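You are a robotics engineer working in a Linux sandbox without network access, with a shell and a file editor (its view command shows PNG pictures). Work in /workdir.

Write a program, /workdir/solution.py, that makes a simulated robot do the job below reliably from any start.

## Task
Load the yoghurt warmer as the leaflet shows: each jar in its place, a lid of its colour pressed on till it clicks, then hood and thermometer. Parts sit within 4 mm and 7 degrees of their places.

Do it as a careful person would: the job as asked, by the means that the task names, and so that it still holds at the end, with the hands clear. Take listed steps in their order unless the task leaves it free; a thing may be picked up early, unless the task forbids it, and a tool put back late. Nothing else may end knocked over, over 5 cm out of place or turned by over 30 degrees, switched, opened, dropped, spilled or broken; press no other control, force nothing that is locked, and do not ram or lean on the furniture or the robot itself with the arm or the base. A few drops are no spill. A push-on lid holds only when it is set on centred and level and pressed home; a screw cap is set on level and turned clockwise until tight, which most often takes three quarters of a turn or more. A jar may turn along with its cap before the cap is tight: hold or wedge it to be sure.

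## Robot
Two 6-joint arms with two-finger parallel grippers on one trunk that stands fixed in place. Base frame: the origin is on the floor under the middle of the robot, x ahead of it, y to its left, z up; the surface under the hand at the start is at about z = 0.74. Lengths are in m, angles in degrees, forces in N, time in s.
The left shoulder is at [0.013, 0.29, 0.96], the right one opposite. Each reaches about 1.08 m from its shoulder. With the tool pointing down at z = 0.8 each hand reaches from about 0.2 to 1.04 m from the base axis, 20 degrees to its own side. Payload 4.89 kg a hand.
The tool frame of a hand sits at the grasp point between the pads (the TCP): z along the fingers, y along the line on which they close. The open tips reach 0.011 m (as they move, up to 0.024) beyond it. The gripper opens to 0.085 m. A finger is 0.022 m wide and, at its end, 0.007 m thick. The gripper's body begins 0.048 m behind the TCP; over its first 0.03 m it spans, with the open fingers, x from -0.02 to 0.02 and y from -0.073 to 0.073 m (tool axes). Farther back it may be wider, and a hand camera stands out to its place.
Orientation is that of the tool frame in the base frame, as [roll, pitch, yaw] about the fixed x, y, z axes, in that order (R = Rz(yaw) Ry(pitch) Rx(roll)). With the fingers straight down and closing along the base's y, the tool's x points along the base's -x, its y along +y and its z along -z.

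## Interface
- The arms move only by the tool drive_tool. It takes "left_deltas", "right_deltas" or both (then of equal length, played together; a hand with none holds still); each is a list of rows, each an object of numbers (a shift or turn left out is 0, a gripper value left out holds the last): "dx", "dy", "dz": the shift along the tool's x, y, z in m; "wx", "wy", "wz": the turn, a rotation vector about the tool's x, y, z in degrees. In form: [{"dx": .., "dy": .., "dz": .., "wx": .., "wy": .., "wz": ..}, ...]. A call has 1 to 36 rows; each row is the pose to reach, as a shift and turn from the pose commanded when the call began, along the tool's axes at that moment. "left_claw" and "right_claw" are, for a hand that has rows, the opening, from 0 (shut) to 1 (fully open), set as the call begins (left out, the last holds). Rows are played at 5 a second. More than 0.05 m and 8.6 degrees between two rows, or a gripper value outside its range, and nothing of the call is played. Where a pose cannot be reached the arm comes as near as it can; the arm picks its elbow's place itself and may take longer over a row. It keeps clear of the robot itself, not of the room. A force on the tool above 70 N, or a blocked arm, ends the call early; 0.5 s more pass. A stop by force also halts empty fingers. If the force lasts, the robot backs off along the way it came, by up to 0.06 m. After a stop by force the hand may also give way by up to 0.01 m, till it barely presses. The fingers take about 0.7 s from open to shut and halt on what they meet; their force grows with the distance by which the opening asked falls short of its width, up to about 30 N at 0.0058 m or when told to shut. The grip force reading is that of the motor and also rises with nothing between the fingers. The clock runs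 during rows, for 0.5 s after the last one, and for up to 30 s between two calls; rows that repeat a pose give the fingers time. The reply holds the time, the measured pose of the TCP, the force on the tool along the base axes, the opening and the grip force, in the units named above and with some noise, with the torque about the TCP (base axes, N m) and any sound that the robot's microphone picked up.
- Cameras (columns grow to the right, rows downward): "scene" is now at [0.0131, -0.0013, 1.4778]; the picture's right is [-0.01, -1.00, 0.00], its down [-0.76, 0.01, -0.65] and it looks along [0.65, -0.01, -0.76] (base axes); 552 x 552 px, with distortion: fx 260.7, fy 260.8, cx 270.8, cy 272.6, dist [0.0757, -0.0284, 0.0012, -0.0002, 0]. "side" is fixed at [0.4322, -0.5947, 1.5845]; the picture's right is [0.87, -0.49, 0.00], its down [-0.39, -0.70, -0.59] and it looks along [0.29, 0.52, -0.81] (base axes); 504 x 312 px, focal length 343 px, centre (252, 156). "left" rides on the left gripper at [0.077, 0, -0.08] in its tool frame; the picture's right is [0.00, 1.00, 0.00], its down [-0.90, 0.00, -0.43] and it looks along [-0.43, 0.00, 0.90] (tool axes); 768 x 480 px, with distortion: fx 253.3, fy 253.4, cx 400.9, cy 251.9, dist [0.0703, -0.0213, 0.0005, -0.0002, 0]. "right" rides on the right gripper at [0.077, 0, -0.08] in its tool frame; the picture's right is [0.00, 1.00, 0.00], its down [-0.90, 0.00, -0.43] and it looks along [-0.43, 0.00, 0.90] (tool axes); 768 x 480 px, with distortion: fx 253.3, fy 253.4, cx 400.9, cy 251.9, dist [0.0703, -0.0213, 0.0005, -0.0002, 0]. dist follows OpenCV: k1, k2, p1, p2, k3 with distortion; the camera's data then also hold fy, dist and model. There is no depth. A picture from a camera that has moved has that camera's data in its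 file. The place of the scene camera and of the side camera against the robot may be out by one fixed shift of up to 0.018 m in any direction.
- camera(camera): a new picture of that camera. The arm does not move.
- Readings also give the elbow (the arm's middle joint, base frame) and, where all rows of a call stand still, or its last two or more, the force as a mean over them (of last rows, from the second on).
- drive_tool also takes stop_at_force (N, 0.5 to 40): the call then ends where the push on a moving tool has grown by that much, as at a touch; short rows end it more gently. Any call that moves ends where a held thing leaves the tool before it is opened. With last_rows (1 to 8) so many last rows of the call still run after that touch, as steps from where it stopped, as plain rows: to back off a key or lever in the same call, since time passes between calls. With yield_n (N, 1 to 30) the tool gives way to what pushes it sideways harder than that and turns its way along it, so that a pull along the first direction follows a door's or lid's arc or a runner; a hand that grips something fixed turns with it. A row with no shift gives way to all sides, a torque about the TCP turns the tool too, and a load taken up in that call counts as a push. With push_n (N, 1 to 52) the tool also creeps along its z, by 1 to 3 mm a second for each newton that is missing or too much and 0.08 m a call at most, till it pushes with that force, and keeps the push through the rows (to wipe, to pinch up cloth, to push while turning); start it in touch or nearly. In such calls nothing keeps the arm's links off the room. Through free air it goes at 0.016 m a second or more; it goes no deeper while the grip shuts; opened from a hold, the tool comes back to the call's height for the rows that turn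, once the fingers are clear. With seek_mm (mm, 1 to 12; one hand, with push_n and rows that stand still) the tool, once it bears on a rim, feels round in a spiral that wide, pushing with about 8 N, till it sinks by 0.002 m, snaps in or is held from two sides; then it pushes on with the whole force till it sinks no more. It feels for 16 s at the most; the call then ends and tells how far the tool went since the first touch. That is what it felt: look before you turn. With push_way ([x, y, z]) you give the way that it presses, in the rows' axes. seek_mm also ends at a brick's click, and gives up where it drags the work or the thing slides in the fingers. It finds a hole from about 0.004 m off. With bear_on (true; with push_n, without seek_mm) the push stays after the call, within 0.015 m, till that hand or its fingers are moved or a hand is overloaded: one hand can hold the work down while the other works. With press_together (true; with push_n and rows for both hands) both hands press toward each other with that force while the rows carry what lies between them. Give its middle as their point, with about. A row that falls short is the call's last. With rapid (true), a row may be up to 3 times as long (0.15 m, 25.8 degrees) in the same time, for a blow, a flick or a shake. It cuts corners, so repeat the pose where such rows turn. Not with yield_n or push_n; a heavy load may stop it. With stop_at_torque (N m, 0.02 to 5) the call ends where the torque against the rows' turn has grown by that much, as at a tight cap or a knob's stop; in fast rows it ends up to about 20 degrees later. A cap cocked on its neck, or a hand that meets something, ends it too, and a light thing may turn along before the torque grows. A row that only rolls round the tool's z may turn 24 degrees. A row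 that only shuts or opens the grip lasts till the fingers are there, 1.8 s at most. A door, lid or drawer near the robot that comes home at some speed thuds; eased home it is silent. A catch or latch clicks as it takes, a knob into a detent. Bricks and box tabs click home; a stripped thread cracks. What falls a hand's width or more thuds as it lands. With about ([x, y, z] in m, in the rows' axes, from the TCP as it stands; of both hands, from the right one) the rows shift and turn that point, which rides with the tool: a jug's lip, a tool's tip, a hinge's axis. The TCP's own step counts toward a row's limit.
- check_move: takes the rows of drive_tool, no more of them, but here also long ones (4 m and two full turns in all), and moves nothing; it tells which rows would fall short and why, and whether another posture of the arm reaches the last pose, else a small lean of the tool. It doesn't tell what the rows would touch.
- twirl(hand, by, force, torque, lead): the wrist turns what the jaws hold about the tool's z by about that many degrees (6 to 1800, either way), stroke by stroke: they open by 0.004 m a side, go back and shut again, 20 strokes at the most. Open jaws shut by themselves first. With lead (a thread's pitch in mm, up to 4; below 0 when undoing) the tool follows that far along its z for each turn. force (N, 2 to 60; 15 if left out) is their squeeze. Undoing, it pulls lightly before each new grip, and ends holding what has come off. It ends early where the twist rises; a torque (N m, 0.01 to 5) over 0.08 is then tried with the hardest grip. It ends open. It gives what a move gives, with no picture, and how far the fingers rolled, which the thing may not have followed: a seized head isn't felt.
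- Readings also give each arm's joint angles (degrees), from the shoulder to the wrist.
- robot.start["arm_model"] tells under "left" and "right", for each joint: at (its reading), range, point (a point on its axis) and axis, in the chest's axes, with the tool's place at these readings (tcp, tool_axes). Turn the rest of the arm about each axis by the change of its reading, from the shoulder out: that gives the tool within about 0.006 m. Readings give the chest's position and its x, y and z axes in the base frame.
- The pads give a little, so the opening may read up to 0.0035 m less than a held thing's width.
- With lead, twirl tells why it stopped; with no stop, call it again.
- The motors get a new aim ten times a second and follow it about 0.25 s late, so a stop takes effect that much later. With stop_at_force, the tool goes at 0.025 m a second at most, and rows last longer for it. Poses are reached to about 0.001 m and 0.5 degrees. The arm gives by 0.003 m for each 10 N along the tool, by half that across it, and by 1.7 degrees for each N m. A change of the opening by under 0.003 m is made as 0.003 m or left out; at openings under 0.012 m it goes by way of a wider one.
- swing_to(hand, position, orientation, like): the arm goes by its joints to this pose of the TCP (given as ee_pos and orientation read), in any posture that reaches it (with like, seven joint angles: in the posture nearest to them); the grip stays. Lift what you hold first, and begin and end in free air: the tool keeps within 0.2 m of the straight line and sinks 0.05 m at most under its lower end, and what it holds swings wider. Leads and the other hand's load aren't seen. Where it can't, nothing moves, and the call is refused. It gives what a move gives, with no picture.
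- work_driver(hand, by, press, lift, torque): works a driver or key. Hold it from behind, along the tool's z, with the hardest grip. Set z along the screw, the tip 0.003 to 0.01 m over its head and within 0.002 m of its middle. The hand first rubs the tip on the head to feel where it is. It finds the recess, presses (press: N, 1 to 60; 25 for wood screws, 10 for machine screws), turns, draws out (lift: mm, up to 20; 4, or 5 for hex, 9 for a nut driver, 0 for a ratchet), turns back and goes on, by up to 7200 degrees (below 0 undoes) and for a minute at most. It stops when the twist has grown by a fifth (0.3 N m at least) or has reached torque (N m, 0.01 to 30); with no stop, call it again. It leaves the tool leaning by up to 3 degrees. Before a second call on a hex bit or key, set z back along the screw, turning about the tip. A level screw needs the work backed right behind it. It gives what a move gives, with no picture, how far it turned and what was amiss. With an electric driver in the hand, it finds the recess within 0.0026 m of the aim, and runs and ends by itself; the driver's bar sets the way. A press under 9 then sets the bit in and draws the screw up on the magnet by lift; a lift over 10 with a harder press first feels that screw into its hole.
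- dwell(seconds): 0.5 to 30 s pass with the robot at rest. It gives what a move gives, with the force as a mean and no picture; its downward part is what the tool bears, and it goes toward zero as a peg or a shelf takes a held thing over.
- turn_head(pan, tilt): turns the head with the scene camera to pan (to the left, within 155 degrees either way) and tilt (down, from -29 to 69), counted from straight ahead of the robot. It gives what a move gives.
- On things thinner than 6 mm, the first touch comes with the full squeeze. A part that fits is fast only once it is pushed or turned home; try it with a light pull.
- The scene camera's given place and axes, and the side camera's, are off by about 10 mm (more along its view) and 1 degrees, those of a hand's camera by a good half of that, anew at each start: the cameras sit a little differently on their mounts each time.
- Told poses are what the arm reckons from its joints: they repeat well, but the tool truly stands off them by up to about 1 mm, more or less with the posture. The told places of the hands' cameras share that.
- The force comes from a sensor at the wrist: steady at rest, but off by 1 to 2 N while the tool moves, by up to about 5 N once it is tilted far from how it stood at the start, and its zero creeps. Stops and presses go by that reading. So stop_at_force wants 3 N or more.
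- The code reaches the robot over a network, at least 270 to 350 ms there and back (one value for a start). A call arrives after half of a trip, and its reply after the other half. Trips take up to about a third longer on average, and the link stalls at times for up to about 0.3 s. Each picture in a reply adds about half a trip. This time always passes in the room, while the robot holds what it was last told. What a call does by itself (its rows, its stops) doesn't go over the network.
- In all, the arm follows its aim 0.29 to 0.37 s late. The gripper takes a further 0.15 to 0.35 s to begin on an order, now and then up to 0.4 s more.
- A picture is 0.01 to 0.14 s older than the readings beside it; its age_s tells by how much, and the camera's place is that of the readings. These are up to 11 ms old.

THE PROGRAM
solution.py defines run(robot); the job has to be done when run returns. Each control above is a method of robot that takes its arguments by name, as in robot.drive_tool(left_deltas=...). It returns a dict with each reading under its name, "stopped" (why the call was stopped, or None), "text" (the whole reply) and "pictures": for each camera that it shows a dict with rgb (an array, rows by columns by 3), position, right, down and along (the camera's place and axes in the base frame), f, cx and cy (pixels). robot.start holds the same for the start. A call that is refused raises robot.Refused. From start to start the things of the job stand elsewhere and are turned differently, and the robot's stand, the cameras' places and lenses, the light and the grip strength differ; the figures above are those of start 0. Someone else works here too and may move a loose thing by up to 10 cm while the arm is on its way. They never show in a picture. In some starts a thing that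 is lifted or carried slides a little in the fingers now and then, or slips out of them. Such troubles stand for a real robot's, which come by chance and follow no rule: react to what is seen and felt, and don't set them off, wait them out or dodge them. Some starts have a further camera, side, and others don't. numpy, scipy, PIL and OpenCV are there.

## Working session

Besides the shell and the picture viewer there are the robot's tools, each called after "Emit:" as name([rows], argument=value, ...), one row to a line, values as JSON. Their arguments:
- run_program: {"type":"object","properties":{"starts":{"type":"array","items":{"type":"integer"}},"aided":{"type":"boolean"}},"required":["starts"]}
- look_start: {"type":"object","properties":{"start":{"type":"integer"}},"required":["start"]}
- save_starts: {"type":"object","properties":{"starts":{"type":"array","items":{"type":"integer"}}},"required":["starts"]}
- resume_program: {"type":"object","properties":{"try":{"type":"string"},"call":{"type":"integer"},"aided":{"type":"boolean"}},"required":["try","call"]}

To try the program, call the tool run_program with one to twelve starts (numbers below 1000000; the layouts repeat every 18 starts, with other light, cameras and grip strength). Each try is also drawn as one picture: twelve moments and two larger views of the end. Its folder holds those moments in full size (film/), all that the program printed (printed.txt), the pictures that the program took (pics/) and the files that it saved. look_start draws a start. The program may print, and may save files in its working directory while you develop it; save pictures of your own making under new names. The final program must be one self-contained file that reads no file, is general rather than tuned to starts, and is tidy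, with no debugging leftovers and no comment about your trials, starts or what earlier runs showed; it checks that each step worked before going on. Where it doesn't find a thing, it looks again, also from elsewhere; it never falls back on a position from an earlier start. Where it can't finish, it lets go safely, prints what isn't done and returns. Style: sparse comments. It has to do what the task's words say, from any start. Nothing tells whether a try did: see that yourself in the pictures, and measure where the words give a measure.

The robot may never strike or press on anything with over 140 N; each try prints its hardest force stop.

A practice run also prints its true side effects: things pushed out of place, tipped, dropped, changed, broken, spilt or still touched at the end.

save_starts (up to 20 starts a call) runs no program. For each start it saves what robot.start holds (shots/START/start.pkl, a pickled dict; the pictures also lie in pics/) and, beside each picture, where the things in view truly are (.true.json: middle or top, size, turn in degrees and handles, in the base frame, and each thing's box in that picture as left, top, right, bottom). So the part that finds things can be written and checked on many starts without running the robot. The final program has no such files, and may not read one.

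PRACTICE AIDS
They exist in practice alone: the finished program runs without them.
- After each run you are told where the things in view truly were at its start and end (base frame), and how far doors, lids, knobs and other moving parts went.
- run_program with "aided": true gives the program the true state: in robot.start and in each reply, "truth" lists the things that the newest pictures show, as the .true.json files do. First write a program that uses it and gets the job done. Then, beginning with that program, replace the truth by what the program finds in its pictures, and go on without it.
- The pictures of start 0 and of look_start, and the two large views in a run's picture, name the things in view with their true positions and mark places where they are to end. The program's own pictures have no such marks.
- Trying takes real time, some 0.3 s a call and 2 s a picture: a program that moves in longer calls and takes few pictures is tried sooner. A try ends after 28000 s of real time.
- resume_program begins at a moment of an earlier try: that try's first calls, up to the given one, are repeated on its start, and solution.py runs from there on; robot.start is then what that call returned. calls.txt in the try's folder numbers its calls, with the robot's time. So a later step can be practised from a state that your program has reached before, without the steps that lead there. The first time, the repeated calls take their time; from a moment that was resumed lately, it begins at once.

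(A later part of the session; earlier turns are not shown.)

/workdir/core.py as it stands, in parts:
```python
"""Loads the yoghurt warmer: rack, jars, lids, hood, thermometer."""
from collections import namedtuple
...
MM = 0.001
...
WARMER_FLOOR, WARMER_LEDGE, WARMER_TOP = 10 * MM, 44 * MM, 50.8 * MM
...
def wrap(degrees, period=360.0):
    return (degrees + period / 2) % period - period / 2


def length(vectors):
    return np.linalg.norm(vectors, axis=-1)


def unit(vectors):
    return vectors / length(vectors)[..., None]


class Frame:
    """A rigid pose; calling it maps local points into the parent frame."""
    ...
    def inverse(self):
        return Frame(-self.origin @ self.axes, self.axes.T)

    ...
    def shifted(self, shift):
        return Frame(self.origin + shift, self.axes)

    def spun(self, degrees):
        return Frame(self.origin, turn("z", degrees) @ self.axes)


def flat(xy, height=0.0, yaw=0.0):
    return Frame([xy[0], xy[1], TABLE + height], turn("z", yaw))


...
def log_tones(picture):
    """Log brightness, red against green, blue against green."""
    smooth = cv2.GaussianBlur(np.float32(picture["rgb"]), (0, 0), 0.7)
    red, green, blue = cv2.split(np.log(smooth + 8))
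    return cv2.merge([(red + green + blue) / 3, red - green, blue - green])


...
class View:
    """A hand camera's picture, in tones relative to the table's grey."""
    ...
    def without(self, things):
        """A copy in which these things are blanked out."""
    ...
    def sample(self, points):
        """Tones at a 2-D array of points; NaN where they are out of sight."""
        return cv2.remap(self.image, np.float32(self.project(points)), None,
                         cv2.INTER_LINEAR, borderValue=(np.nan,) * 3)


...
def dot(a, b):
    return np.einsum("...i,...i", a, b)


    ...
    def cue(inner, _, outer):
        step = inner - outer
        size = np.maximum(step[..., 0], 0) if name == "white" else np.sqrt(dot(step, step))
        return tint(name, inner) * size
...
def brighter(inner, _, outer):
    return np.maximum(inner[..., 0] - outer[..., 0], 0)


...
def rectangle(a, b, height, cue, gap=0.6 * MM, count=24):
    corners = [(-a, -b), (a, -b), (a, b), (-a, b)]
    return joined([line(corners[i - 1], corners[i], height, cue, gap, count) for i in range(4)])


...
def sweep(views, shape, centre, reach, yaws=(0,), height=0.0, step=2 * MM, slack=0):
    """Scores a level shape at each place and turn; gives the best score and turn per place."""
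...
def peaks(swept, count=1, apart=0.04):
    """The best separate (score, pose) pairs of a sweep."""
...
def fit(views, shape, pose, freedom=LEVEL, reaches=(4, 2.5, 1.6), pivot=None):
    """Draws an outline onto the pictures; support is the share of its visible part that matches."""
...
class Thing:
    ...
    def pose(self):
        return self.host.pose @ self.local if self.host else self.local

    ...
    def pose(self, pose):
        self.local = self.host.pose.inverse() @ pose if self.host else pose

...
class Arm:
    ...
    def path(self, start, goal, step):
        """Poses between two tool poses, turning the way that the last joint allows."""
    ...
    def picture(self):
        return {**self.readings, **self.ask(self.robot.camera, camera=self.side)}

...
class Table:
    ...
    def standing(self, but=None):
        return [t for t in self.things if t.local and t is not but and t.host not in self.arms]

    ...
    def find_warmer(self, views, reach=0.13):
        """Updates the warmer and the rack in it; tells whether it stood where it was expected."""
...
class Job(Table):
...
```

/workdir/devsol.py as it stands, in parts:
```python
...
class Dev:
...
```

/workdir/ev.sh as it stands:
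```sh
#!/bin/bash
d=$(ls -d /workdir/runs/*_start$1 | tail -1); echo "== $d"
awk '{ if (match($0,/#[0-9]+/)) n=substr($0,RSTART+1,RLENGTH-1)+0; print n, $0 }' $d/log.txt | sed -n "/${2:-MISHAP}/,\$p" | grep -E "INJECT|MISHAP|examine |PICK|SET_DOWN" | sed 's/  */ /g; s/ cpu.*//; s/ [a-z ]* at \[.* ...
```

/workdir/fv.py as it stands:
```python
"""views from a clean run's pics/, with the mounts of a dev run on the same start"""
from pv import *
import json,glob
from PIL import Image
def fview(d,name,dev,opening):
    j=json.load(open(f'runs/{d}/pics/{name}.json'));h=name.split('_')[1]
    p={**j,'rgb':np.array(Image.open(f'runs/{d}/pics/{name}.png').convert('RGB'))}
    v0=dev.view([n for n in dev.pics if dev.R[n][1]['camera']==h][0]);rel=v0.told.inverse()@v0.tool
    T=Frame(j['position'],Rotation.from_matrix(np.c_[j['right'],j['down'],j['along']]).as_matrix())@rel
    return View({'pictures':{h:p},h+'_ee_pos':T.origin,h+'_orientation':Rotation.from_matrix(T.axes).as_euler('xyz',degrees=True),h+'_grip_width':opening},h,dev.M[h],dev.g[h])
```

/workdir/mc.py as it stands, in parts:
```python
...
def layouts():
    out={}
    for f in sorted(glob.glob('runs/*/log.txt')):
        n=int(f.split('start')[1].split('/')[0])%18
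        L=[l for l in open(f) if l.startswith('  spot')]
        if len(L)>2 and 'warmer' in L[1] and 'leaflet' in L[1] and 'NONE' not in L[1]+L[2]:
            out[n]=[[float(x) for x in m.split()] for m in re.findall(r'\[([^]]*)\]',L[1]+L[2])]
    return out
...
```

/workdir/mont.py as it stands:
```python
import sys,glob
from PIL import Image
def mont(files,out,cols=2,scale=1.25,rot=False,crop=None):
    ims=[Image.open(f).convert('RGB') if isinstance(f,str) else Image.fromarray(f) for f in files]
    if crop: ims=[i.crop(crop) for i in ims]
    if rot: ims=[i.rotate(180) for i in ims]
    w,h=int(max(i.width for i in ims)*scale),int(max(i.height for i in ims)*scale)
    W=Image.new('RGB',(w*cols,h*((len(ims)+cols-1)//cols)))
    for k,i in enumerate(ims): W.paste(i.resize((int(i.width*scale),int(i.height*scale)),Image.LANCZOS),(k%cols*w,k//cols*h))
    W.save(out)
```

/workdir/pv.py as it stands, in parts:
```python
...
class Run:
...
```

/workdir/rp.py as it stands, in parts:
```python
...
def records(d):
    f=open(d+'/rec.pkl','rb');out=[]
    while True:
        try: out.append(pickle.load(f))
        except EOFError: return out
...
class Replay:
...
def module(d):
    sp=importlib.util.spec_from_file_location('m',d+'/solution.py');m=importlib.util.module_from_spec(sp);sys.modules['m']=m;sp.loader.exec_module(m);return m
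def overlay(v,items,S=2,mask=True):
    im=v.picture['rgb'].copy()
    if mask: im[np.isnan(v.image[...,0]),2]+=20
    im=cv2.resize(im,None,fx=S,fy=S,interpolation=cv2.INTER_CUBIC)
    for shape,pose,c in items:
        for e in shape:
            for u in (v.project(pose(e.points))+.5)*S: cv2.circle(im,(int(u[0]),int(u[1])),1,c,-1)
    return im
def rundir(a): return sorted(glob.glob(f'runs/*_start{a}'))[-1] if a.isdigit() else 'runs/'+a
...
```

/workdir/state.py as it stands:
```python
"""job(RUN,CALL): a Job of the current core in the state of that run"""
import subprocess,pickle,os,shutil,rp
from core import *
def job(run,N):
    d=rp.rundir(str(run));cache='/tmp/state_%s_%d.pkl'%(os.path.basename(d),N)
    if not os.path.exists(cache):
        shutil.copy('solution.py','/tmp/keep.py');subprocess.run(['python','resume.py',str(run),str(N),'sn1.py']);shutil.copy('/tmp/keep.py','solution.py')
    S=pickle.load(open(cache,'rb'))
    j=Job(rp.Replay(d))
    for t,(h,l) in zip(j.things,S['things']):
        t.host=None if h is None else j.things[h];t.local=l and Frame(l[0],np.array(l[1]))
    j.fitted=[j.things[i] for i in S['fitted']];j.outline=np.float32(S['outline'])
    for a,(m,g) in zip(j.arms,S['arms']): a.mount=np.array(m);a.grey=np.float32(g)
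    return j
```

View /workdir/v/a.png

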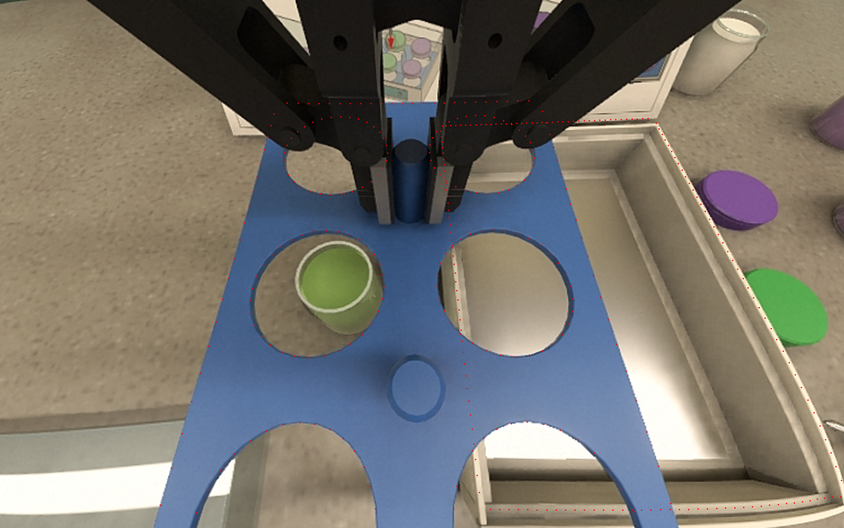

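```bash
cd /workdir && ls -la runs/*/rec.pkl | awk '{print $9, int($5/1e6)}' | tr '\n' ' '; cat rp.py | head -50; cat > t45.py <<'E'
from fv import *
import state,core
dev=Run('039_start54');j=state.job('039_start54',330);d='038_start54'
w0=j.warmer.pose;print(w0.origin*1e3,w0.yaw)
_f=core.fit
for name,op in (('297_right',.05),('304_right',.085),('313_right',.054),('317_right',.054)):
    j.warmer.pose=w0
    v=fview(d,name,dev,op)
    print(name,j.find_warmer([v]),j.warmer.pose.origin*1e3,j.warmer.pose.yaw,j.rack.local.origin*1e3)
E
OMP_NUM_THREADS=1 python t45.py 2>&1 | tail
```

```text
runs/007_start2/rec.pkl 2 runs/008_start2/rec.pkl 23 runs/009_start2/rec.pkl 31 runs/011_start2/rec.pkl 12 runs/012_start11/rec.pkl 9 runs/013_start11/rec.pkl 36 runs/013_start13/rec.pkl 36 runs/014_start17/rec.pkl 6 runs/015_start17/rec.pkl 24 runs/016_start36/rec.pkl 35 runs/016_start37/rec.pkl 36 runs/016_start40/rec.pkl 30 runs/017_start40/rec.pkl 35 runs/019_start38/rec.pkl 17 runs/020_start41/rec.pkl 14 runs/023_start5/rec.pkl 22 runs/024_start6/rec.pkl 21 runs/025_start4/rec.pkl 27 runs/026_start4/rec.pkl 13 runs/029_start36/rec.pkl 26 runs/030_start37/rec.pkl 26 runs/032_start42/rec.pkl 38 runs/032_start46/rec.pkl 32 runs/033_start36/rec.pkl 7 runs/035_start12/rec.pkl 62 runs/035_start16/rec.pkl 255 runs/036_start16/rec.pkl 52 runs/039_start54/rec.pkl 46 """rp.py RUN n1 n2 ... : replays the run's own program, draws the fits made after those picture calls into v/a.png"""
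import sys,pickle,cv2,numpy as np,glob,importlib.util
from mont import mont
def records(d):
    f=open(d+'/rec.pkl','rb');out=[]
    while True:
        try: out.append(pickle.load(f))
        except EOFError: return out
def dec(r): return {**r,'pictures':{c:{**p,'rgb':cv2.imdecode(p['rgb'],1)} for c,p in r['pictures'].items()}}
class Replay:
    Refused=ZeroDivisionError
    def __init__(s,d,last=1e9): s.R=records(d);s.start=s.R[0];s.i=0;s.last=last
    def __getattr__(s,name):
        def call(**k):
            s.i+=1
            if s.i>s.last: raise SystemExit
            n,_,r=s.R[s.i];assert n==name,(s.i,n,name);return dec(r)
        return call
def module(d):
    sp=importlib.util.spec_from_file_location('m',d+'/solution.py');m=importlib.util.module_from_spec(sp);sys.modules['m']=m;sp.loader.exec_module(m);return m
def overlay(v,items,S=2,mask=True):
    im=v.picture['rgb'].copy()
    if mask: im[np.isnan(v.image[...,0]),2]+=20
    im=cv2.resize(im,None,fx=S,fy=S,interpolation=cv2.INTER_CUBIC)
    for shape,pose,c in items:
        for e in shape:
            for u in (v.project(pose(e.points))+.5)*S: cv2.circle(im,(int(u[0]),int(u[1])),1,c,-1)
    return im
def rundir(a): return sorted(glob.glob(f'runs/*_start{a}'))[-1] if a.isdigit() else 'runs/'+a
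if __name__=='__main__':
    raw=sys.argv[1]=='raw'
    if raw: del sys.argv[1]
    d=rundir(sys.argv[1]);ns=list(map(int,sys.argv[2:]))
    if raw:
        R=records(d);mont([list(dec(R[n][2])['pictures'].values())[0]['rgb'] for n in ns],'v/a.png',cols=min(2,len(ns)),scale=1,rot=True);sys.exit()
    m=module(d);D={}
    def hook(views,shape,pose,r):
        if m.Dev.n in ns: D.setdefault(m.Dev.n,(views[-1],[]))[1].append((shape,r.pose,(255,0,0)))
    m.Dev.hook=hook
    try: m.run(Replay(d,max(ns)),False)
    except SystemExit: pass
    mont([overlay(*D[n],mask=False) for n in ns if n in D],'v/a.png',cols=min(2,len(ns)),scale=.55,rot=True)
Setback: the rack does not go into its place.
state after call 332
[749.3  13.9 740. ] -3.507700093994114
297_right True [749.4  13.7 740. ] -3.502458960415822 [ 0.2  0.5 10. ]
304_right True [749.6  14.1 740. ] -3.5592442730594533 [ 2.4 -1.8 10. ]
313_right True [753.3  13.6 740. ] -3.3360726257049556 [ 2.4 -1.8 10. ]
317_right True [749.8  14.5 740. ] -3.3302919980567025 [ 2.4 -1.8 10. ]
```

```bash
cd /workdir && mkdir -p wb && cat > wbx.py <<'E'
"""wbx.py RUN...: extracts the find_warmer cases of dev runs into wb/"""
import rp,sys,pickle,os,numpy as np,cv2
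for run in sys.argv[1:]:
    d=rp.rundir(run);m=rp.module(d);C=[];f=m.Job.find_warmer
    def g(s,views,*a):
        T=[t for t in m.Dev.truth if 'yoghurt warmer' in t['name']]
        c=dict(n=m.Dev.n,a=a,things=[(s.things.index(t.host) if t.host in s.things else None,t.local and t.host not in s.arms and (t.local.origin,t.local.axes)) for t in s.things],
          fitted=[s.things.index(t) for t in getattr(s,"fitted",[t for t in s.things if t.host in s.things])],truth=T and (T[0]['centre'][:2],T[0]['yaw']),
          views=[({**v.picture,'rgb':cv2.imencode('.webp',v.picture['rgb'],[cv2.IMWRITE_WEBP_QUALITY,101])[1]},v.camera.origin,v.camera.axes,v.grey,np.packbits(np.isnan(v.image[...,0]))) for v in views])
        r=f(s,views,*a);c['got']=(s.warmer.pose.xy,s.warmer.pose.yaw)
        if len(views)<5 or sum(len(x['views'])>5 for x in C)<2: C.append(c)
        if len(C)>=34: raise SystemExit
        return r
    m.Job.find_warmer=g
    try: m.run(rp.Replay(d),False)
    except SystemExit: pass
    pickle.dump(C,open('wb/%s.pkl'%os.path.basename(d),'wb'));print(d,len(C),sum(bool(c['truth']) for c in C),flush=True)
E
OMP_NUM_THREADS=1 timeout 575 python wbx.py 039_start54 032_start42 032_start46 035_start16 013_start11 013_start13 009_start2 2>&1 | grep -v Setback | tail -20; du -sh wb; python -c "import os;print(os.cpu_count(),len(os.sched_getaffinity(0)))"
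```

```text
The warmer is loaded.
runs/039_start54 28 28
The warmer is loaded.
runs/032_start42 23 23
The warmer is loaded.
runs/032_start46 23 23
35M	wb
2 2
```

```bash
cd /workdir; OMP_NUM_THREADS=1 python - <<'E'
from mc import *
for n,P in sorted(layouts().items()): print(n,P[0],P[1],end=' | ')
E
(OMP_NUM_THREADS=1 setsid nohup python wbx.py 013_start11 013_start13 009_start2 016_start36 016_start37 016_start40 035_start16 > /tmp/wbx.txt 2>&1 &)
```

```text
0 [922.0, 75.0, -2.0] [750.0, 15.0, 176.0] | 1 [836.0, 226.0, -9.0] [661.0, 183.0, 89.0] | 2 [898.0, 178.0, 9.0] [714.0, 130.0, 100.0] | 3 [942.0, 204.0, 13.0] [742.0, 284.0, 88.0] | 4 [949.0, 195.0, 4.0] [798.0, 216.0, 96.0] | 5 [946.0, 190.0, 6.0] [759.0, 115.0, 86.0] | 6 [1057.0, 65.0, -6.0] [838.0, 125.0, 176.0] | 7 [843.0, 171.0, 8.0] [680.0, 92.0, 98.0] | 8 [836.0, 39.0, -6.0] [637.0, 156.0, 86.0] | 9 [853.0, 166.0, -13.0] [670.0, 87.0, 82.0] | 10 [990.0, 183.0, -4.0] [836.0, 166.0, 92.0] | 11 [982.0, 204.0, 9.0] [805.0, 120.0, 88.0] | 12 [980.0, 245.0, 5.0] [829.0, 219.0, 98.0] | 13 [906.0, 159.0, 4.0] [678.0, 192.0, 86.0] | 14 [937.0, 130.0, 0.0] [740.0, 118.0, 89.0] | 15 [990.0, 53.0, 2.0] [795.0, 120.0, 98.0] | 16 [927.0, 200.0, 1.0] [776.0, 180.0, 92.0] | 17 [958.0, 80.0, 6.0] [819.0, 87.0, 89.0] | 
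```

Emit:
run_program(starts=[0,18,24], aided=true)

```text
start 0: the program ran to its end; ended at 1979 s after 827 calls; force stops 0; side effects: sh probe on the floor; picture: runs/040_start0/film.png
truly, at the start (base frame, m): yoghurt warmer middle [0.749, 0.014, 0.765], turned -3.0 degrees; jar rack middle [0.839, 0.419, 0.769], turned -179.0 degrees; plain yoghurt jar middle [0.971, -0.198, 0.769], turned 114.0 degrees; plain yoghurt jar middle [0.664, -0.272, 0.769], turned 151.0 degrees; pandan yoghurt jar middle [0.659, -0.437, 0.769], turned -24.0 degrees; pandan yoghurt jar middle [0.754, 0.169, 0.769], turned 2.0 degrees; taro yoghurt jar middle [0.887, -0.306, 0.769], turned -162.0 degrees; taro yoghurt jar middle [0.783, -0.254, 0.769], turned 163.0 degrees; warmer hood middle [0.608, 0.332, 0.771], turned -90.0 degrees; dial thermometer middle [0.641, -0.138, 0.758], turned -28.0 degrees; jar lid middle [0.55, -0.077, 0.746], turned -88.0 degrees; jar lid middle [0.839, -0.399, 0.746], turned -132.0 degrees; jar lid middle [0.727, -0.131, 0.746], turned 29.0 degrees; jar lid middle [0.549, -0.238, 0.746], turned -95.0 degrees; jar lid middle [0.817, -0.153, 0.746], turned 36.0 degrees; jar lid middle [0.726, -0.355, 0.746], turned 166.0 degrees
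truly, at the end (base frame, m): yoghurt warmer middle [0.749, 0.014, 0.765], turned -3.0 degrees; jar rack middle [0.75, 0.014, 0.779], turned 177.0 degrees; plain yoghurt jar middle [0.678, -0.017, 0.779], turned 96.0 degrees; plain yoghurt jar middle [0.681, 0.055, 0.779], turned 119.0 degrees; pandan yoghurt jar middle [0.748, -0.023, 0.779], turned 48.0 degrees; pandan yoghurt jar middle [0.752, 0.051, 0.779], turned -32.0 degrees; taro yoghurt jar middle [0.82, -0.027, 0.779], turned -136.0 degrees; taro yoghurt jar middle [0.825, 0.046, 0.779], turned -172.0 degrees; warmer hood middle [0.749, 0.015, 0.815], turned 176.0 degrees; dial thermometer middle [0.359, -0.296, 0.018], turned 112.0 degrees; jar lid middle [0.681, 0.055, 0.805], turned -91.0 degrees; jar lid middle [0.678, -0.017, 0.805], turned -121.0 degrees; jar lid middle [0.748, -0.023, 0.805], turned 10.0 degrees; jar lid middle [0.752, 0.051, 0.805], turned -83.0 degrees; jar lid middle [0.825, 0.046, 0.805], turned 17.0 degrees; jar lid middle [0.82, -0.027, 0.805], turned 178.0 degrees
Setback: the purple jar is not where it was.
Setback: the purple jar slipped out of the fingers.
Setback: the white jar slipped out of the fingers.
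Setback: no thermometer is in sight.
Setback: no thermometer is in sight.
Setback: no thermometer is in sight.
n sight")
          ~~~~~~^^^^^^^^^^^^^^^^^^^^^^^^^^^^^^^^^^^^^^
  File "solution.py", line 1710, in _mi
    if Dev.mishaps>Dev.limit: raise KeyError('too many mishaps: '+m)
                              ^^^^^^^^^^^^^^^^^^^^^^^^^^^^^^^^^^^^^^
KeyError: 'too many mishaps: no thermometer is in sight'

start 18: the program ran to its end; ended at 1178 s after 513 calls; force stops 0; side effects: none; picture: runs/040_start18/film.png
truly, at the start (base frame, m): yoghurt warmer middle [0.749, 0.014, 0.765], turned -3.0 degrees; jar rack middle [0.839, 0.419, 0.769], turned -179.0 degrees; plain yoghurt jar middle [0.971, -0.198, 0.769], turned 114.0 degrees; plain yoghurt jar middle [0.664, -0.272, 0.769], turned 151.0 degrees; pandan yoghurt jar middle [0.659, -0.437, 0.769], turned -24.0 degrees; pandan yoghurt jar middle [0.754, 0.169, 0.769], turned 2.0 degrees; taro yoghurt jar middle [0.887, -0.306, 0.769], turned -162.0 degrees; taro yoghurt jar middle [0.783, -0.254, 0.769], turned 163.0 degrees; warmer hood middle [0.608, 0.332, 0.771], turned -90.0 degrees; dial thermometer middle [0.641, -0.138, 0.758], turned -28.0 degrees; jar lid middle [0.55, -0.077, 0.746], turned -88.0 degrees; jar lid middle [0.839, -0.399, 0.746], turned -132.0 degrees; jar lid middle [0.727, -0.131, 0.746], turned 29.0 degrees; jar lid middle [0.549, -0.238, 0.746], turned -95.0 degrees; jar lid middle [0.817, -0.153, 0.746], turned 36.0 degrees; jar lid middle [0.726, -0.355, 0.746], turned 166.0 degrees
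truly, at the end (base frame, m): yoghurt warmer middle [0.749, 0.015, 0.765], turned -3.0 degrees; jar rack middle [0.75, 0.015, 0.779], turned 177.0 degrees; plain yoghurt jar middle [0.68, 0.055, 0.779], turned 23.0 degrees; plain yoghurt jar middle [0.677, -0.018, 0.779], turned 178.0 degrees; pandan yoghurt jar middle [0.747, -0.021, 0.779], turned 54.0 degrees; pandan yoghurt jar middle [0.751, 0.051, 0.779], turned -31.0 degrees; taro yoghurt jar middle [0.823, 0.049, 0.779], turned -135.0 degrees; taro yoghurt jar middle [0.819, -0.024, 0.779], turned -170.0 degrees; warmer hood middle [0.75, 0.014, 0.815], turned 177.0 degrees; dial thermometer middle [0.749, 0.014, 0.824], turned 57.0 degrees; jar lid middle [0.68, 0.055, 0.805], turned -91.0 degrees; jar lid middle [0.677, -0.018, 0.805], turned -81.0 degrees; jar lid middle [0.747, -0.021, 0.805], turned 11.0 degrees; jar lid middle [0.751, 0.051, 0.805], turned -98.0 degrees; jar lid middle [0.823, 0.049, 0.805], turned 18.0 degrees; jar lid middle [0.819, -0.024, 0.805], turned -142.0 degrees
Setback: the purple lid slipped out of the fingers.
Setback: the white lid slipped out of the fingers.
The warmer is loaded.

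start 24: the program ran to its end; ended at 1030 s after 417 calls; force stops 0; side effects: none; picture: runs/040_start24/film.png
truly, at the start (base frame, m): yoghurt warmer middle [0.838, 0.126, 0.765], turned -4.0 degrees; jar rack middle [1.04, 0.402, 0.769], turned -4.0 degrees; plain yoghurt jar middle [1.078, -0.259, 0.769], turned 166.0 degrees; plain yoghurt jar middle [0.774, -0.03, 0.769], turned -108.0 degrees; pandan yoghurt jar middle [0.674, -0.293, 0.769], turned 71.0 degrees; pandan yoghurt jar middle [0.915, -0.147, 0.769], turned -64.0 degrees; taro yoghurt jar middle [0.982, -0.307, 0.769], turned -146.0 degrees; taro yoghurt jar middle [0.795, -0.157, 0.769], turned -111.0 degrees; warmer hood middle [0.722, 0.345, 0.771], turned -90.0 degrees; dial thermometer middle [0.896, -0.029, 0.758], turned -126.0 degrees; jar lid middle [0.692, -0.206, 0.746], turned 23.0 degrees; jar lid middle [0.833, -0.25, 0.746], turned -99.0 degrees; jar lid middle [0.693, -0.404, 0.746], turned 142.0 degrees; jar lid middle [0.835, -0.421, 0.746], turned 44.0 degrees; jar lid middle [0.674, -0.112, 0.746], turned -171.0 degrees; jar lid middle [0.682, -0.028, 0.746], turned -150.0 degrees
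truly, at the end (base frame, m): yoghurt warmer middle [0.838, 0.126, 0.765], turned -4.0 degrees; jar rack middle [0.838, 0.126, 0.779], turned -4.0 degrees; plain yoghurt jar middle [0.765, 0.095, 0.779], turned 176.0 degrees; plain yoghurt jar middle [0.77, 0.167, 0.779], turned -128.0 degrees; pandan yoghurt jar middle [0.841, 0.162, 0.779], turned 22.0 degrees; pandan yoghurt jar middle [0.836, 0.09, 0.779], turned -22.0 degrees; taro yoghurt jar middle [0.909, 0.085, 0.779], turned -135.0 degrees; taro yoghurt jar middle [0.913, 0.159, 0.779], turned -115.0 degrees; warmer hood middle [0.838, 0.126, 0.815], turned 176.0 degrees; dial thermometer middle [0.837, 0.126, 0.824], turned 112.0 degrees; jar lid middle [0.77, 0.167, 0.805], turned 34.0 degrees; jar lid middle [0.765, 0.095, 0.805], turned -88.0 degrees; jar lid middle [0.841, 0.162, 0.805], turned 169.0 degrees; jar lid middle [0.836, 0.09, 0.805], turned 55.0 degrees; jar lid middle [0.913, 0.159, 0.805], turned -145.0 degrees; jar lid middle [0.909, 0.085, 0.805], turned -124.0 degrees
Setback: the green jar is not where it was.
The warmer is loaded.
```

```bash
cd /workdir; ./ev.sh 0 | cut -c1-100 | head -24; cat > trk.py <<'E'
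import rp,sys,numpy as np
R=rp.records(rp.rundir(sys.argv[1]));last=None
for n,r in enumerate(R):
    if n and r[0]=='camera':
        for t in r[2].get('truth',[]):
            if sys.argv[2] in t['name']:
                seen=n
                if last is None or np.abs(np.subtract(t['centre'],last)).max()>.0015: print(n,t['centre'],t['yaw'],t['tilt']);last=t['centre']
print('last seen',seen)
E
python trk.py 0 thermometer | head -20; cat /tmp/wbx.txt | grep -v Setback
```

```text
== /workdir/runs/040_start0
84 MISHAP the purple jar is not where it was
128 examine 0.74 [ 821.7 -309.7 740. ] y0.0
138 examine 0.72 [ 886. -305.6 740. ] y0.0
138 PICK right purple jar grip(w50 lean0)
153 PICK right purple jar grip(w50 lean0)
160 MISHAP the purple jar slipped
206 examine 0.74 [ 821.5 -308.6 740. ] y0.0
206 PICK right purple jar grip(w50 lean0)
221 PICK right green jar grip(w50 lean0)
236 PICK right white jar grip(w50 lean0)
244 MISHAP the white jar slipped
311 examine 0.77 [ 971.5 -198.4 740. ] y0.0
321 examine 0.66 [ 686.9 -160.3 765. ] y108.4 tilt90
321 PICK right white jar grip(w50 lean48)
331 examine 0.65 [ 686.2 -160.4 765. ] y116.6 tilt90
336 SET_DOWN right [ 630. -160. 740.] y3.4
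342 PICK right white jar grip(w50 lean0)
358 PICK right white jar grip(w50 lean22)
375 PICK right purple lid grip(w54 lean0)
394 PICK right purple lid grip(w54 lean0)
418 PICK right green lid grip(w54 lean0)
438 PICK right green lid grip(w54 lean0)
458 PICK right white lid grip(w54 lean0)
5 [0.641, -0.138, 0.758] -28.0 90
250 [0.359, -0.296, 0.018] 112.0 90
last seen 827
bash: line 127: setsid: command not found
```

```bash
cd /workdir && awk '/#236/,/#247/' runs/040_start0/log.txt | cut -c1-260; (OMP_NUM_THREADS=1 nohup python wbx.py 040_start0 040_start18 040_start24 013_start11 013_start13 009_start2 016_start36 016_start37 016_start40 > /tmp/wbx.txt 2>&1 &) ; python - <<'E'
import rp,numpy as np
R=rp.records('runs/040_start0')
for n in range(236,262):
    if R[n][0]=='camera': print(n,R[n][2].get('t'),[(t['name'][:5],t['centre'],t['tilt']) for t in R[n][2]['truth'] if 'plain' in t['name'] or 'therm' in t['name']])
E
```

```text
  #236 pic right
    ~peaks [0.55, 0.32, 0.31, 0.31, 0.31, 0.29]
    fit s0.65 v0.67 [ 0.9 -0.2  0. ] [ 0.   0.  -0.1]
    fit s0.43 v0.34 [-0.8 -0.3  0. ] [0.  0.  0.2]
  refit True rack [-0.2 -0.7 10. ] y0.1 err [-0.1 -0.9  0. ] yaw 0.6 tilt 0
  find_warmer True err [ 0.2 -0.3  0.4] yaw -0.5 tilt 0
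    fit s0.88 v1.00 [-0.  -0.4  0. ] [0. 0. 0.]
  refit True green jar [  0.3 -37.1   0. ] y75.0 err [ 0.1 -1.  -0.1] yaw 0.0 tilt 0
ADVANCE [2] cpu93
PICK right white jar grip(w50 lean0) cpu93
  #237~ t608 r [ 664.  -273.4   98.8] F [-0.2  0.7 -0.1] w84.8   
  #238 pic right
    ~peaks [0.76]
    fit s0.97 v1.00 [ 0.3 -0.3  0. ] [0. 0. 0.]
  #239~ t610 r [ 664.1 -273.3  103.8] F [0.2 0.4 0. ] w84.8   
  #240 t612 r [ 664.1 -273.4  103.8] F [0.1 0.3 0. ] w73.9 {'_claw': 0.87}  
  #241 t615 r [ 664.1 -273.3   49.2] F [0.6 0.2 0.8] w73.9 {'force': 5}  
  #242 t617 r [ 664.  -273.2   49.3] F [0.2 0.7 0.5] w49.9 {'_claw': 0.45}  
  #243~ t620 r [ 663.9 -273.2  137.6] F [-0.1  0.6 -1.7] w49.9   
INSERT right white jar on rack [-72.  37.   0.] y30.0 cpu94
  #244 t622 r [ 682.6 -130.7  137.6] F [-0.2  1.4  0.1] w38.1  {'stopped in row 7 (right hand)': 'the held thing left the tool; the commanded pose is now the measured one'} 
MISHAP the white jar slipped out of the fingers
FREE_HANDS cpu94
  #245 t624 r [ 682.5 -130.7  137.5] F [-0.3  1.1  0.5] w46.1 {'_claw': 0.54} {'heard': 'thud, thud'} 
  #246~ t626 r [ 682.5 -130.7  137.5] F [0.  1.3 0.4] w46.1   
  #247~ t628 l [420.  620.9 330.7] F [ 0.6 -0.9  0.2] w84.8   
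236 None [('plain', [0.971, -0.198, 0.769], 0), ('plain', [0.664, -0.272, 0.769], 0), ('dial ', [0.641, -0.138, 0.758], 90)]
238 None [('plain', [0.971, -0.198, 0.769], 0), ('plain', [0.664, -0.272, 0.769], 0), ('dial ', [0.641, -0.138, 0.758], 90)]
250 None [('plain', [0.971, -0.198, 0.769], 0), ('plain', [0.678, -0.131, 0.765], 90), ('dial ', [0.359, -0.296, 0.018], 90)]
252 None [('plain', [0.971, -0.198, 0.769], 0), ('plain', [0.678, -0.131, 0.765], 90), ('dial ', [0.359, -0.296, 0.018], 90)]
254 None [('plain', [0.971, -0.198, 0.769], 0), ('plain', [0.678, -0.131, 0.765], 90), ('dial ', [0.359, -0.296, 0.018], 90)]
256 None [('plain', [0.971, -0.198, 0.769], 0), ('plain', [0.678, -0.131, 0.765], 90), ('dial ', [0.359, -0.296, 0.018], 90)]
258 None [('plain', [0.971, -0.198, 0.769], 0), ('plain', [0.678, -0.131, 0.765], 90), ('dial ', [0.359, -0.296, 0.018], 90)]
260 None [('plain', [0.971, -0.198, 0.769], 0), ('plain', [0.678, -0.131, 0.765], 90), ('dial ', [0.359, -0.296, 0.018], 90)]
```

```bash
cd /workdir && cat > wb.py <<'E'
"""benchmark of find_warmer on wb/ cases"""
import core,pickle,glob,sys,time,os
from core import *
from mc import R
import rp
from mont import mont
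cv2.setNumThreads(1)
def cases(pat='*'):
    for f in sorted(glob.glob('wb/%s.pkl'%pat)):
        C=pickle.load(open(f,'rb'))
        med=(np.median([c['got'][0] for c in C],0),np.median([c['got'][1] for c in C]))
        for c in C:
            c['name']='%s#%d'%(os.path.basename(f)[:-4].replace('start',''),c['n'])
            if not c['truth']: c['truth']=med if length(med[0]-c['got'][0])<.012 else c['got']
            yield c
def load(c):
    j=Job(R)
    for t,(h,l) in zip(j.things,c['things']):
        t.host=None if h is None else j.things[h];t.local=Frame(*l) if l else None
    j.fitted=[j.things[i] for i in c['fitted']];V=[]
    for p,o,a,g,m in c['views']:
        v=View.__new__(View);v.picture={**p,'rgb':cv2.imdecode(p['rgb'],1)};v.camera=Frame(o,a);v.grey=g
        v.image=log_tones(v.picture)-np.float32(g);v.image[np.unpackbits(m).reshape(480,768)>0]=np.nan;V.append(v)
    T=flat(c['truth'][0],0,c['got'][1]+wrap(c['truth'][1]-c['got'][1],180))
    return j,V,T
E
sleep 420; cat /tmp/wbx.txt | grep -v Setback
```

```text
~^^^^^^^^^^^^^^^^^^^^^^^^^^^^^^^^^^^^^^
  File "/workdir/runs/040_start0/solution.py", line 1710, in _mi
    if Dev.mishaps>Dev.limit: raise KeyError('too many mishaps: '+m)
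                              ^^^^^^^^^^^^^^^^^^^^^^^^^^^^^^^^^^^^^^
KeyError: 'too many mishaps: no thermometer is in sight'

runs/040_start0 26 26
The warmer is loaded.
runs/040_start18 30 30
The warmer is loaded.
runs/040_start24 24 24
The warmer is loaded.
runs/013_start11 23 23
```

```bash
cd /workdir && cat > t46.py <<'E'
from wb import *
def darker(i,m,o): return brighter(o,m,i)
E={'lip':rectangle(116.8*MM,81.8*MM,WARMER_TOP,bright_streak,2.2*MM,40),
   'ledge3.5':rectangle(112.8*MM,77.8*MM,WARMER_LEDGE,bright_streak,3.5*MM,40),
   'ledge4.5':rectangle(112.8*MM,77.8*MM,WARMER_LEDGE,bright_streak,4.5*MM,40),
   'ledgeIn':rectangle(110*MM,75*MM,WARMER_LEDGE,darker,1.5*MM,40),
   'lipIn':rectangle(115.5*MM,80.5*MM,WARMER_TOP,darker,1.2*MM,40),
   'floor':rectangle(110*MM,75*MM,WARMER_FLOOR,brighter,1.5*MM,40)}
off=np.arange(-12,12.1,1)*MM;A={}
for c in cases():
    j,V,T=load(c)
    if j.hood.host: continue
    stage=('far' if len(V)>4 else 'empty' if not j.rack.host else 'full')
    for v in V:
        v=v.without(t for t in j.standing() if t.host and t is not j.rack)
        for k,e in E.items():
            P,N=T(e.points),e.normals@T.axes.T
            t=[v.sample(P[:,None]+N[:,None]*(off[:,None]+s*e.gap)) for s in (-1,0,1)]
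            q=e.cue(*t);q=q*q/(q*q+.03);ok=~np.isnan(q).any(1)
            s=dot(unit(v.camera.origin-P),N)
            for nm,m in (('inner',s<-.25),('top',abs(s)<=.25),('outer',s>.25)):
                A.setdefault((stage,k,nm),[]).append(q[ok&m])
print(' '*28,' '.join('%3d'%o for o in off/MM))
for k in sorted(A):
    q=np.concatenate(A[k])
    if len(q) and k[0]!='far': print('%-22s %5d'%(' '.join(k),len(q)),' '.join('%3d'%x for x in q.mean(0)*100))
E
OMP_NUM_THREADS=1 timeout 570 python t46.py
```

```text
                             -12 -11 -10  -9  -8  -7  -6  -5  -4  -3  -2  -1   0   1   2   3   4   5   6   7   8   9  10  11  12
empty floor inner       1110  10   9   7   6   5   7   9  13  16  19  26  42  51  42  19   3   0   0   0   0   0   0   0   0   0
empty floor top          451   3  33  56  68  61  58  73  81  81  70  46   7   2   2   3  13  25  33  21   7   5  10  33  47  52
empty ledge3.5 inner    1053   0   0   0   0   0   0   0   0   2  18  52  70  49  12   0   0   0   0   1   3   3  15  34  63  67
empty ledge3.5 top       190   1   0   0   0   0   0   0   0   0  22  78  52  34   4  11  48  55  78  38  32   3   0   0   0   1
empty ledge4.5 inner    1044   0   0   0   0   0   0   0   0   6  30  70  85  74  38   6   0   0   0   1   3   8  25  48  71  77
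empty ledge4.5 top       187   1   0   0   0   0   0   0   0   0  43  56  35  11   9  13  35  52  73  48  33  10   0   0   0   1
empty ledgeIn inner     1101   3   3   3   3   3   3   4   5   8  23  47  66  59  29   5   0   0   0   0   5  15  24  33  47  63
empty ledgeIn outer        2   0   0   0   0   0   0   0   0   0   0   0  37  52  59  55  71  79  69   0   0   0   0   0   0   0
empty ledgeIn top        330   1   1   2   7  14  16  20  18  26  32  45  84  90  77  11   2  12  45  78  47  31   5   0   3   3
empty lip inner          940  10   2   0   1   2   0   0   0   0   1  20  50  59  22   0   0   0   0   0   0   0   0   0   0   0
empty lip top            159   0   0   0   0   0  31  65  17   0   0   1  77  87   9   0   0   0   0   0   0   0   0   0   0   0
empty lipIn inner        973  14   2   1   2   2   3   8  15  19  32  56  74  58  22   0   0   1   4   5   5   5   5   5   4   4
empty lipIn top          169  15  15  23  44  60  66  63  28  11   6  26  85  82  15   0   0   0   3   2   2   2   2   1   4   5
full floor inner        4603  13  12  12  11  10   8   7   6   4   4   4   5   6   7   6   6   7   8  10  12  15  18  18  17  13
full floor outer         200   0   0   0  11  31  56  53  33  19  35  52  57  50  29  10   5   4   7  13  19  26  41  46  49   5
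full floor top          3378   5   4   4   5   7   9  14  17  20  25  26  22  18  18  16  15  17  21  28  34  41  44  40  31  24
full ledge3.5 inner     4440   0   0   0   0   0   0   0   0   0  10  52  79  69  22   1   0   0   3  12  33  49  55  42  26  16
full ledge3.5 outer      194   0   1   1   2   1   0   0   0   0   0   0   7  52  87  75  31   0   0   0   0   0   0   0   4   7
full ledge3.5 top       2757   2   2   1   1   0   0   0   0   0   3  25  23   6   9  25  56  76  62  30   5   2   0   1   2   0
full ledge4.5 inner     4370   0   0   0   0   0   0   0   0   1  25  72  88  83  52  10   0   0   3  15  38  55  59  50  34  22
full ledge4.5 outer      192   2   2   2   2   1   0   0   0   0   0   3  31  66  88  88  43   5   0   0   0   0   0   0   0   9
full ledge4.5 top       2607   3   3   3   3   1   0   0   0   0   3  12   6   6  22  42  59  76  66  36   7   2   0   0   1   1
full ledgeIn inner      4444   5   7   9  14  17  23  32  36  38  46  67  82  78  51  11   0   0   0   5  19  42  57  58  45  29
full ledgeIn outer       240   3   3   2   2   2   2   1   1   0   0  16  78  90  90  76  60  30   3   0   0   0   0   0   2   9
full ledgeIn top        2610   5   5   4   2   1   0   0   0   2   7  29  76  92  83  35  15  35  60  56  28   5   2   1   4   7
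full lip inner          5205   6  10  16  22  13   5   0   0   0   0   8  56  69  22   1   0   0   0   0   0   0   0   0   0   0
full lip outer           197   0   0   1   1   0   0   0   0   0   0   1  44  72  19   1   0   0   0   0   0   0   3   5   4   4
full lip top            3884   0   0   0   0   0   4  22  29  10   0   2  50  83  31   1   0   0   0   0   1   1   0   0   0   0
full lipIn inner        5182  40  45  44  36  19   7   3   4  12  29  62  82  70  24   2   0   0   2   3   3   4   4   4   3   4
full lipIn outer         199   1   2   3   2   1   1   0   3  52  79  82  72  63  21   1   0   0   0   0   0   1   7   8   8   8
full lipIn top          3874   1   1   3   6  16  35  60  66  43  19  23  64  77  34   2   0   0   3   5   5   5   5   5   5   5
```

```bash
cd /workdir && grep -v Setback /tmp/wbx.txt | tail -8; cat > t47.py <<'E'
from wb import *
def darker(i,m,o): return brighter(o,m,i)
LIP=[rectangle(116.8*MM,81.8*MM,WARMER_TOP,bright_streak,2.2*MM,40)]
V2=[rectangle(116.6*MM,81.6*MM,WARMER_TOP,bright_streak,2.2*MM,40),rectangle(109.6*MM,74.6*MM,WARMER_LEDGE,darker,1.5*MM,40)]
out=[]
for c in cases():
    j,V,T=load(c)
    if j.hood.host: continue
    bare=[v.without(t for t in j.standing() if t.host and t is not j.rack) for v in V];row=[]
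    for S in (LIP,V2):
        s,P,Y=sweep(bare,S,T.xy,.1,T.yaw+np.arange(-6,7,1.5))
        d=length(P-T.origin);f=fit(bare,S,T,(2,2,0,0,0,1.3))
        row+=[s[d<.003].max(),s[(d>.0045)&(d<.02)].max(),s[d>.02].max(),f.support,length(f.pose.xy-T.xy)*1e3]
    out.append((c['name'],len(V),row))
A=np.array([r for _,_,r in out]);print(len(A))
np.set_printoptions(precision=2)
for k in (0,5):
    print('true',np.percentile(A[:,k],[0,5,50]),'near ratio',np.percentile(A[:,k+1]/A[:,k],[50,90,97,100]),'far ratio',np.percentile(A[:,k+2]/A[:,k],[50,90,97,100]),'support',np.percentile(A[:,k+3],[0,5,50]),'err',np.percentile(A[:,k+4],[50,90,100]))
for i in np.argsort(-np.maximum(A[:,6],A[:,7])/A[:,5])[:10]: print(out[i][:2],A[i])
E
OMP_NUM_THREADS=1 timeout 570 python t47.py
```

```text
runs/040_start0 26 26
The warmer is loaded.
runs/040_start18 30 30
The warmer is loaded.
runs/040_start24 24 24
The warmer is loaded.
runs/013_start11 23 23
164
true [0.08 0.22 0.39] near ratio [0.74 0.94 1.04 1.56] far ratio [0.58 0.84 1.   1.12] support [0.36 0.5  0.91] err [0.58 1.22 1.97]
true [0.04 0.2  0.39] near ratio [0.74 0.9  0.99 1.08] far ratio [0.64 0.97 1.07 1.47] support [0.15 0.59 0.89] err [0.59 1.17 2.24]
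('013_11#306', 2) [0.08 0.07 0.08 0.36 0.12 0.04 0.03 0.05 0.15 0.41]
('040_24#301', 1) [0.2  0.21 0.22 1.   0.44 0.2  0.2  0.25 0.97 0.28]
('032_42#145', 1) [0.23 0.18 0.19 1.   0.48 0.22 0.21 0.25 0.92 0.16]
('040_24#240', 1) [0.2  0.19 0.21 0.43 0.99 0.21 0.21 0.24 0.59 0.94]
('039_54#361', 1) [0.28 0.23 0.23 1.   0.13 0.22 0.2  0.23 1.   0.35]
('040_18#59', 2) [0.23 0.36 0.24 0.49 1.26 0.34 0.37 0.25 0.52 0.64]
('040_24#199', 1) [0.21 0.16 0.17 1.   1.1  0.22 0.19 0.23 0.98 0.99]
('040_0#404', 1) [0.3  0.27 0.25 1.   0.53 0.23 0.21 0.24 1.   0.32]
('040_18#325', 1) [0.27 0.23 0.22 1.   0.77 0.23 0.2  0.24 1.   0.92]
('040_18#323', 1) [0.3  0.26 0.25 1.   0.55 0.23 0.21 0.24 1.   0.69]
```

```bash
cd /workdir && ps aux | grep wbx | head -3 | cut -c1-200; cat > t48.py <<'E'
from wb import *
def darker(i,m,o): return brighter(o,m,i)
V2=[rectangle(116.6*MM,81.6*MM,WARMER_TOP,bright_streak,2.2*MM,40),rectangle(109.6*MM,74.6*MM,WARMER_LEDGE,darker,1.5*MM,40)]
ims=[]
for c in cases():
    if c['name'] in sys.argv[1:]:
        j,V,T=load(c)
        for v in V:
            im=rp.overlay(v,[(V2,T,(255,0,0))],2,False);m=cv2.resize(np.uint8(np.isnan(v.image[...,0])),None,fx=2,fy=2)>0;im[m]//=2;ims.append(im)
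mont(ims,'v/a.png',cols=2,scale=.52,rot=True)
E
OMP_NUM_THREADS=1 python t48.py '040_18#59' '040_24#301' '040_24#240'
```

```text
agent     4894  0.0  0.0   4320  2672 ?        S    01:10   0:00 grep wbx
```

View /workdir/v/a.png

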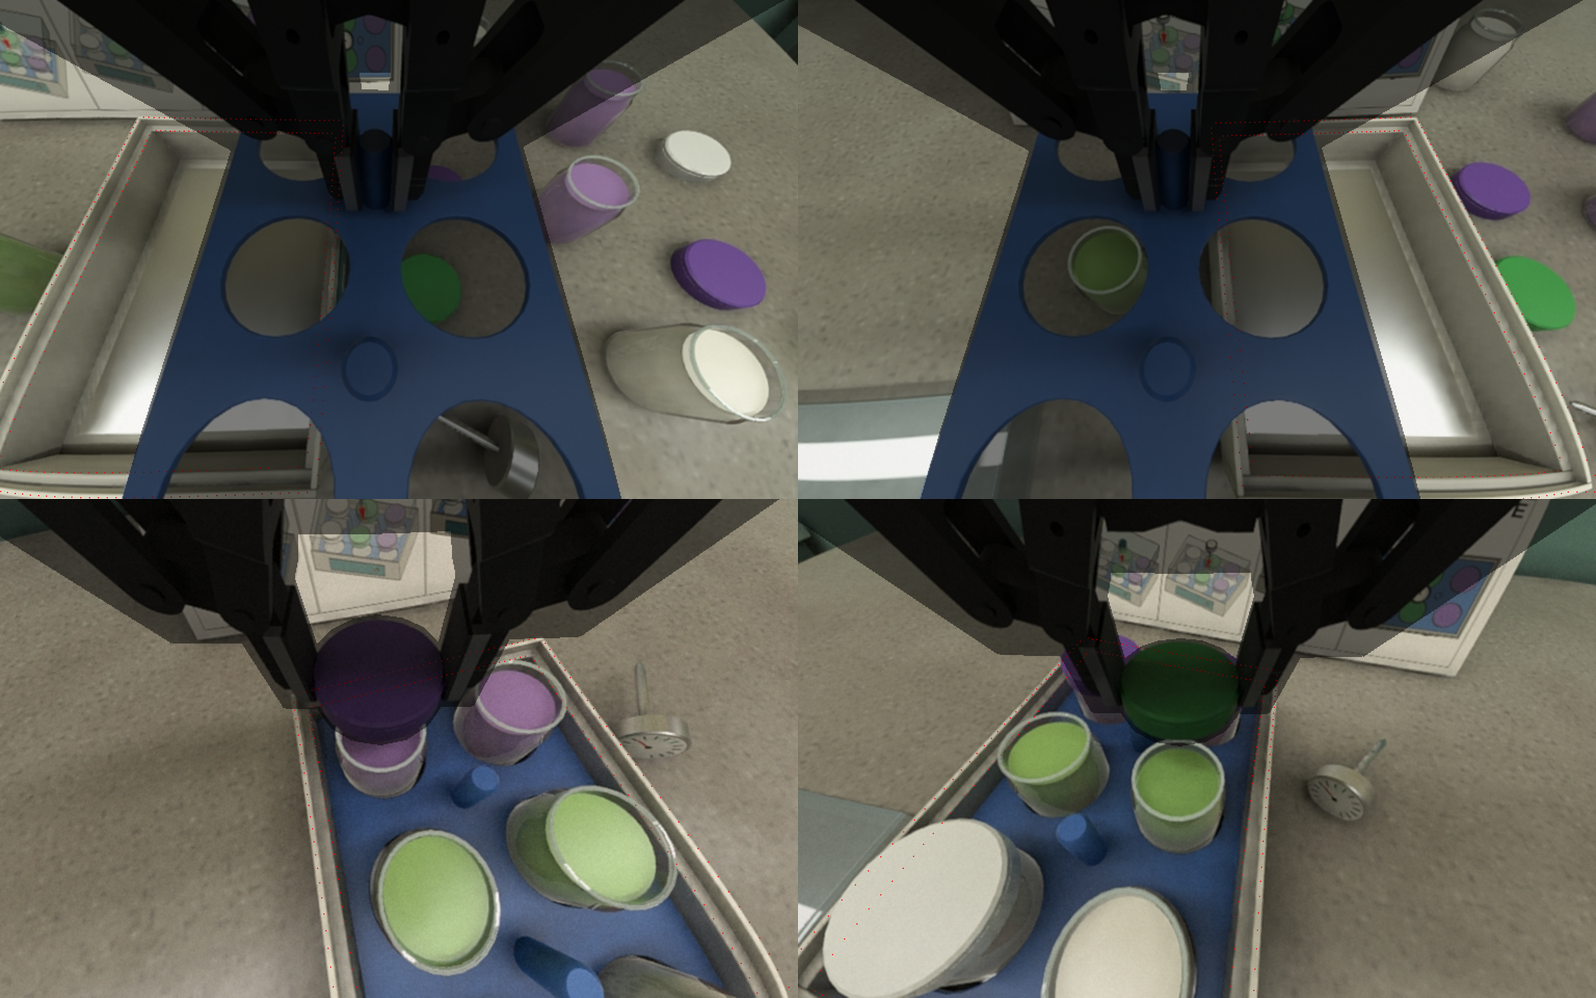

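```bash
cd /workdir && grep -v Setback /tmp/wbx.txt | tail -3; pkill -f wbx.py; cat > t49.py <<'E'
from wb import *
def darker(i,m,o): return brighter(o,m,i)
V2=[rectangle(116.6*MM,81.6*MM,WARMER_TOP,bright_streak,2.2*MM,40),rectangle(109.6*MM,74.6*MM,WARMER_LEDGE,darker,1.5*MM,40)]
def outlines(things,root,col):
    out=[]
    for t in things:
        p=root.inverse()@t.pose
        out+=[e._replace(points=p(e.points),normals=e.normals@p.axes.T) for e in ((t.kind.in_hand or t.kind.shape) if col else t.kind.shape)]
    return out
k=int(sys.argv[1]);rng=np.random.default_rng(k);out=[]
for i,c in enumerate(cases()):
    if i%2!=k: continue
    j,V,T=load(c)
    if j.hood.host: continue
    contents=[t for t in j.standing() if t.host];p0=j.warmer.pose;r0=j.rack.local
    def rnd(a,b,y):
        t=rng.uniform(0,7);return T.shifted(np.r_[np.cos(t),np.sin(t),0]*rng.uniform(a,b)).spun(rng.uniform(-y,y))
    for nm,P in (('rec',p0),('3mm',rnd(.002,.0035,.7)),('moved',rnd(.02,.1,20)),('pitch',T@Frame([rng.choice([-1,1])*.072,0,0]))):
        j.warmer.pose=P;j.rack.local=r0
        bare=[v.without(t for t in contents if t is not j.rack) for v in V]
        sw=sweep(bare,V2,P.xy,.13,P.yaw+np.arange(-39,40,1.5));un=length(sw[1]-P.origin)<.004
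        G=[(sw[0][un].max(),P)]+peaks(sw,8,5*MM);whole=V2+outlines(contents,P,1);rows=[]
        for s,g in G:
            f=fit(V,whole,g,(2,2,0,0,0,1.3),(4,2.5));e=fit(bare,V2,f.pose,(2,2,0,0,0,1.3),(2.5,1.6))
            rows.append((s,f.support,f.seen,length(f.pose.xy-T.xy)*1e3,e.support,length(e.pose.xy-T.xy)*1e3))
        ok=j.find_warmer(V);out.append((c['name'],nm,len(V),len(contents),np.array(rows),length(j.warmer.pose.xy-T.xy)*1e3))
    pickle.dump(out,open('/tmp/t49_%d.pkl'%k,'wb'))
E
export OMP_NUM_THREADS=1; python t49.py 0 & python t49.py 1; wait
```

```text
runs/013_start13 24 24
The warmer is loaded.
runs/009_start2 30 30
```

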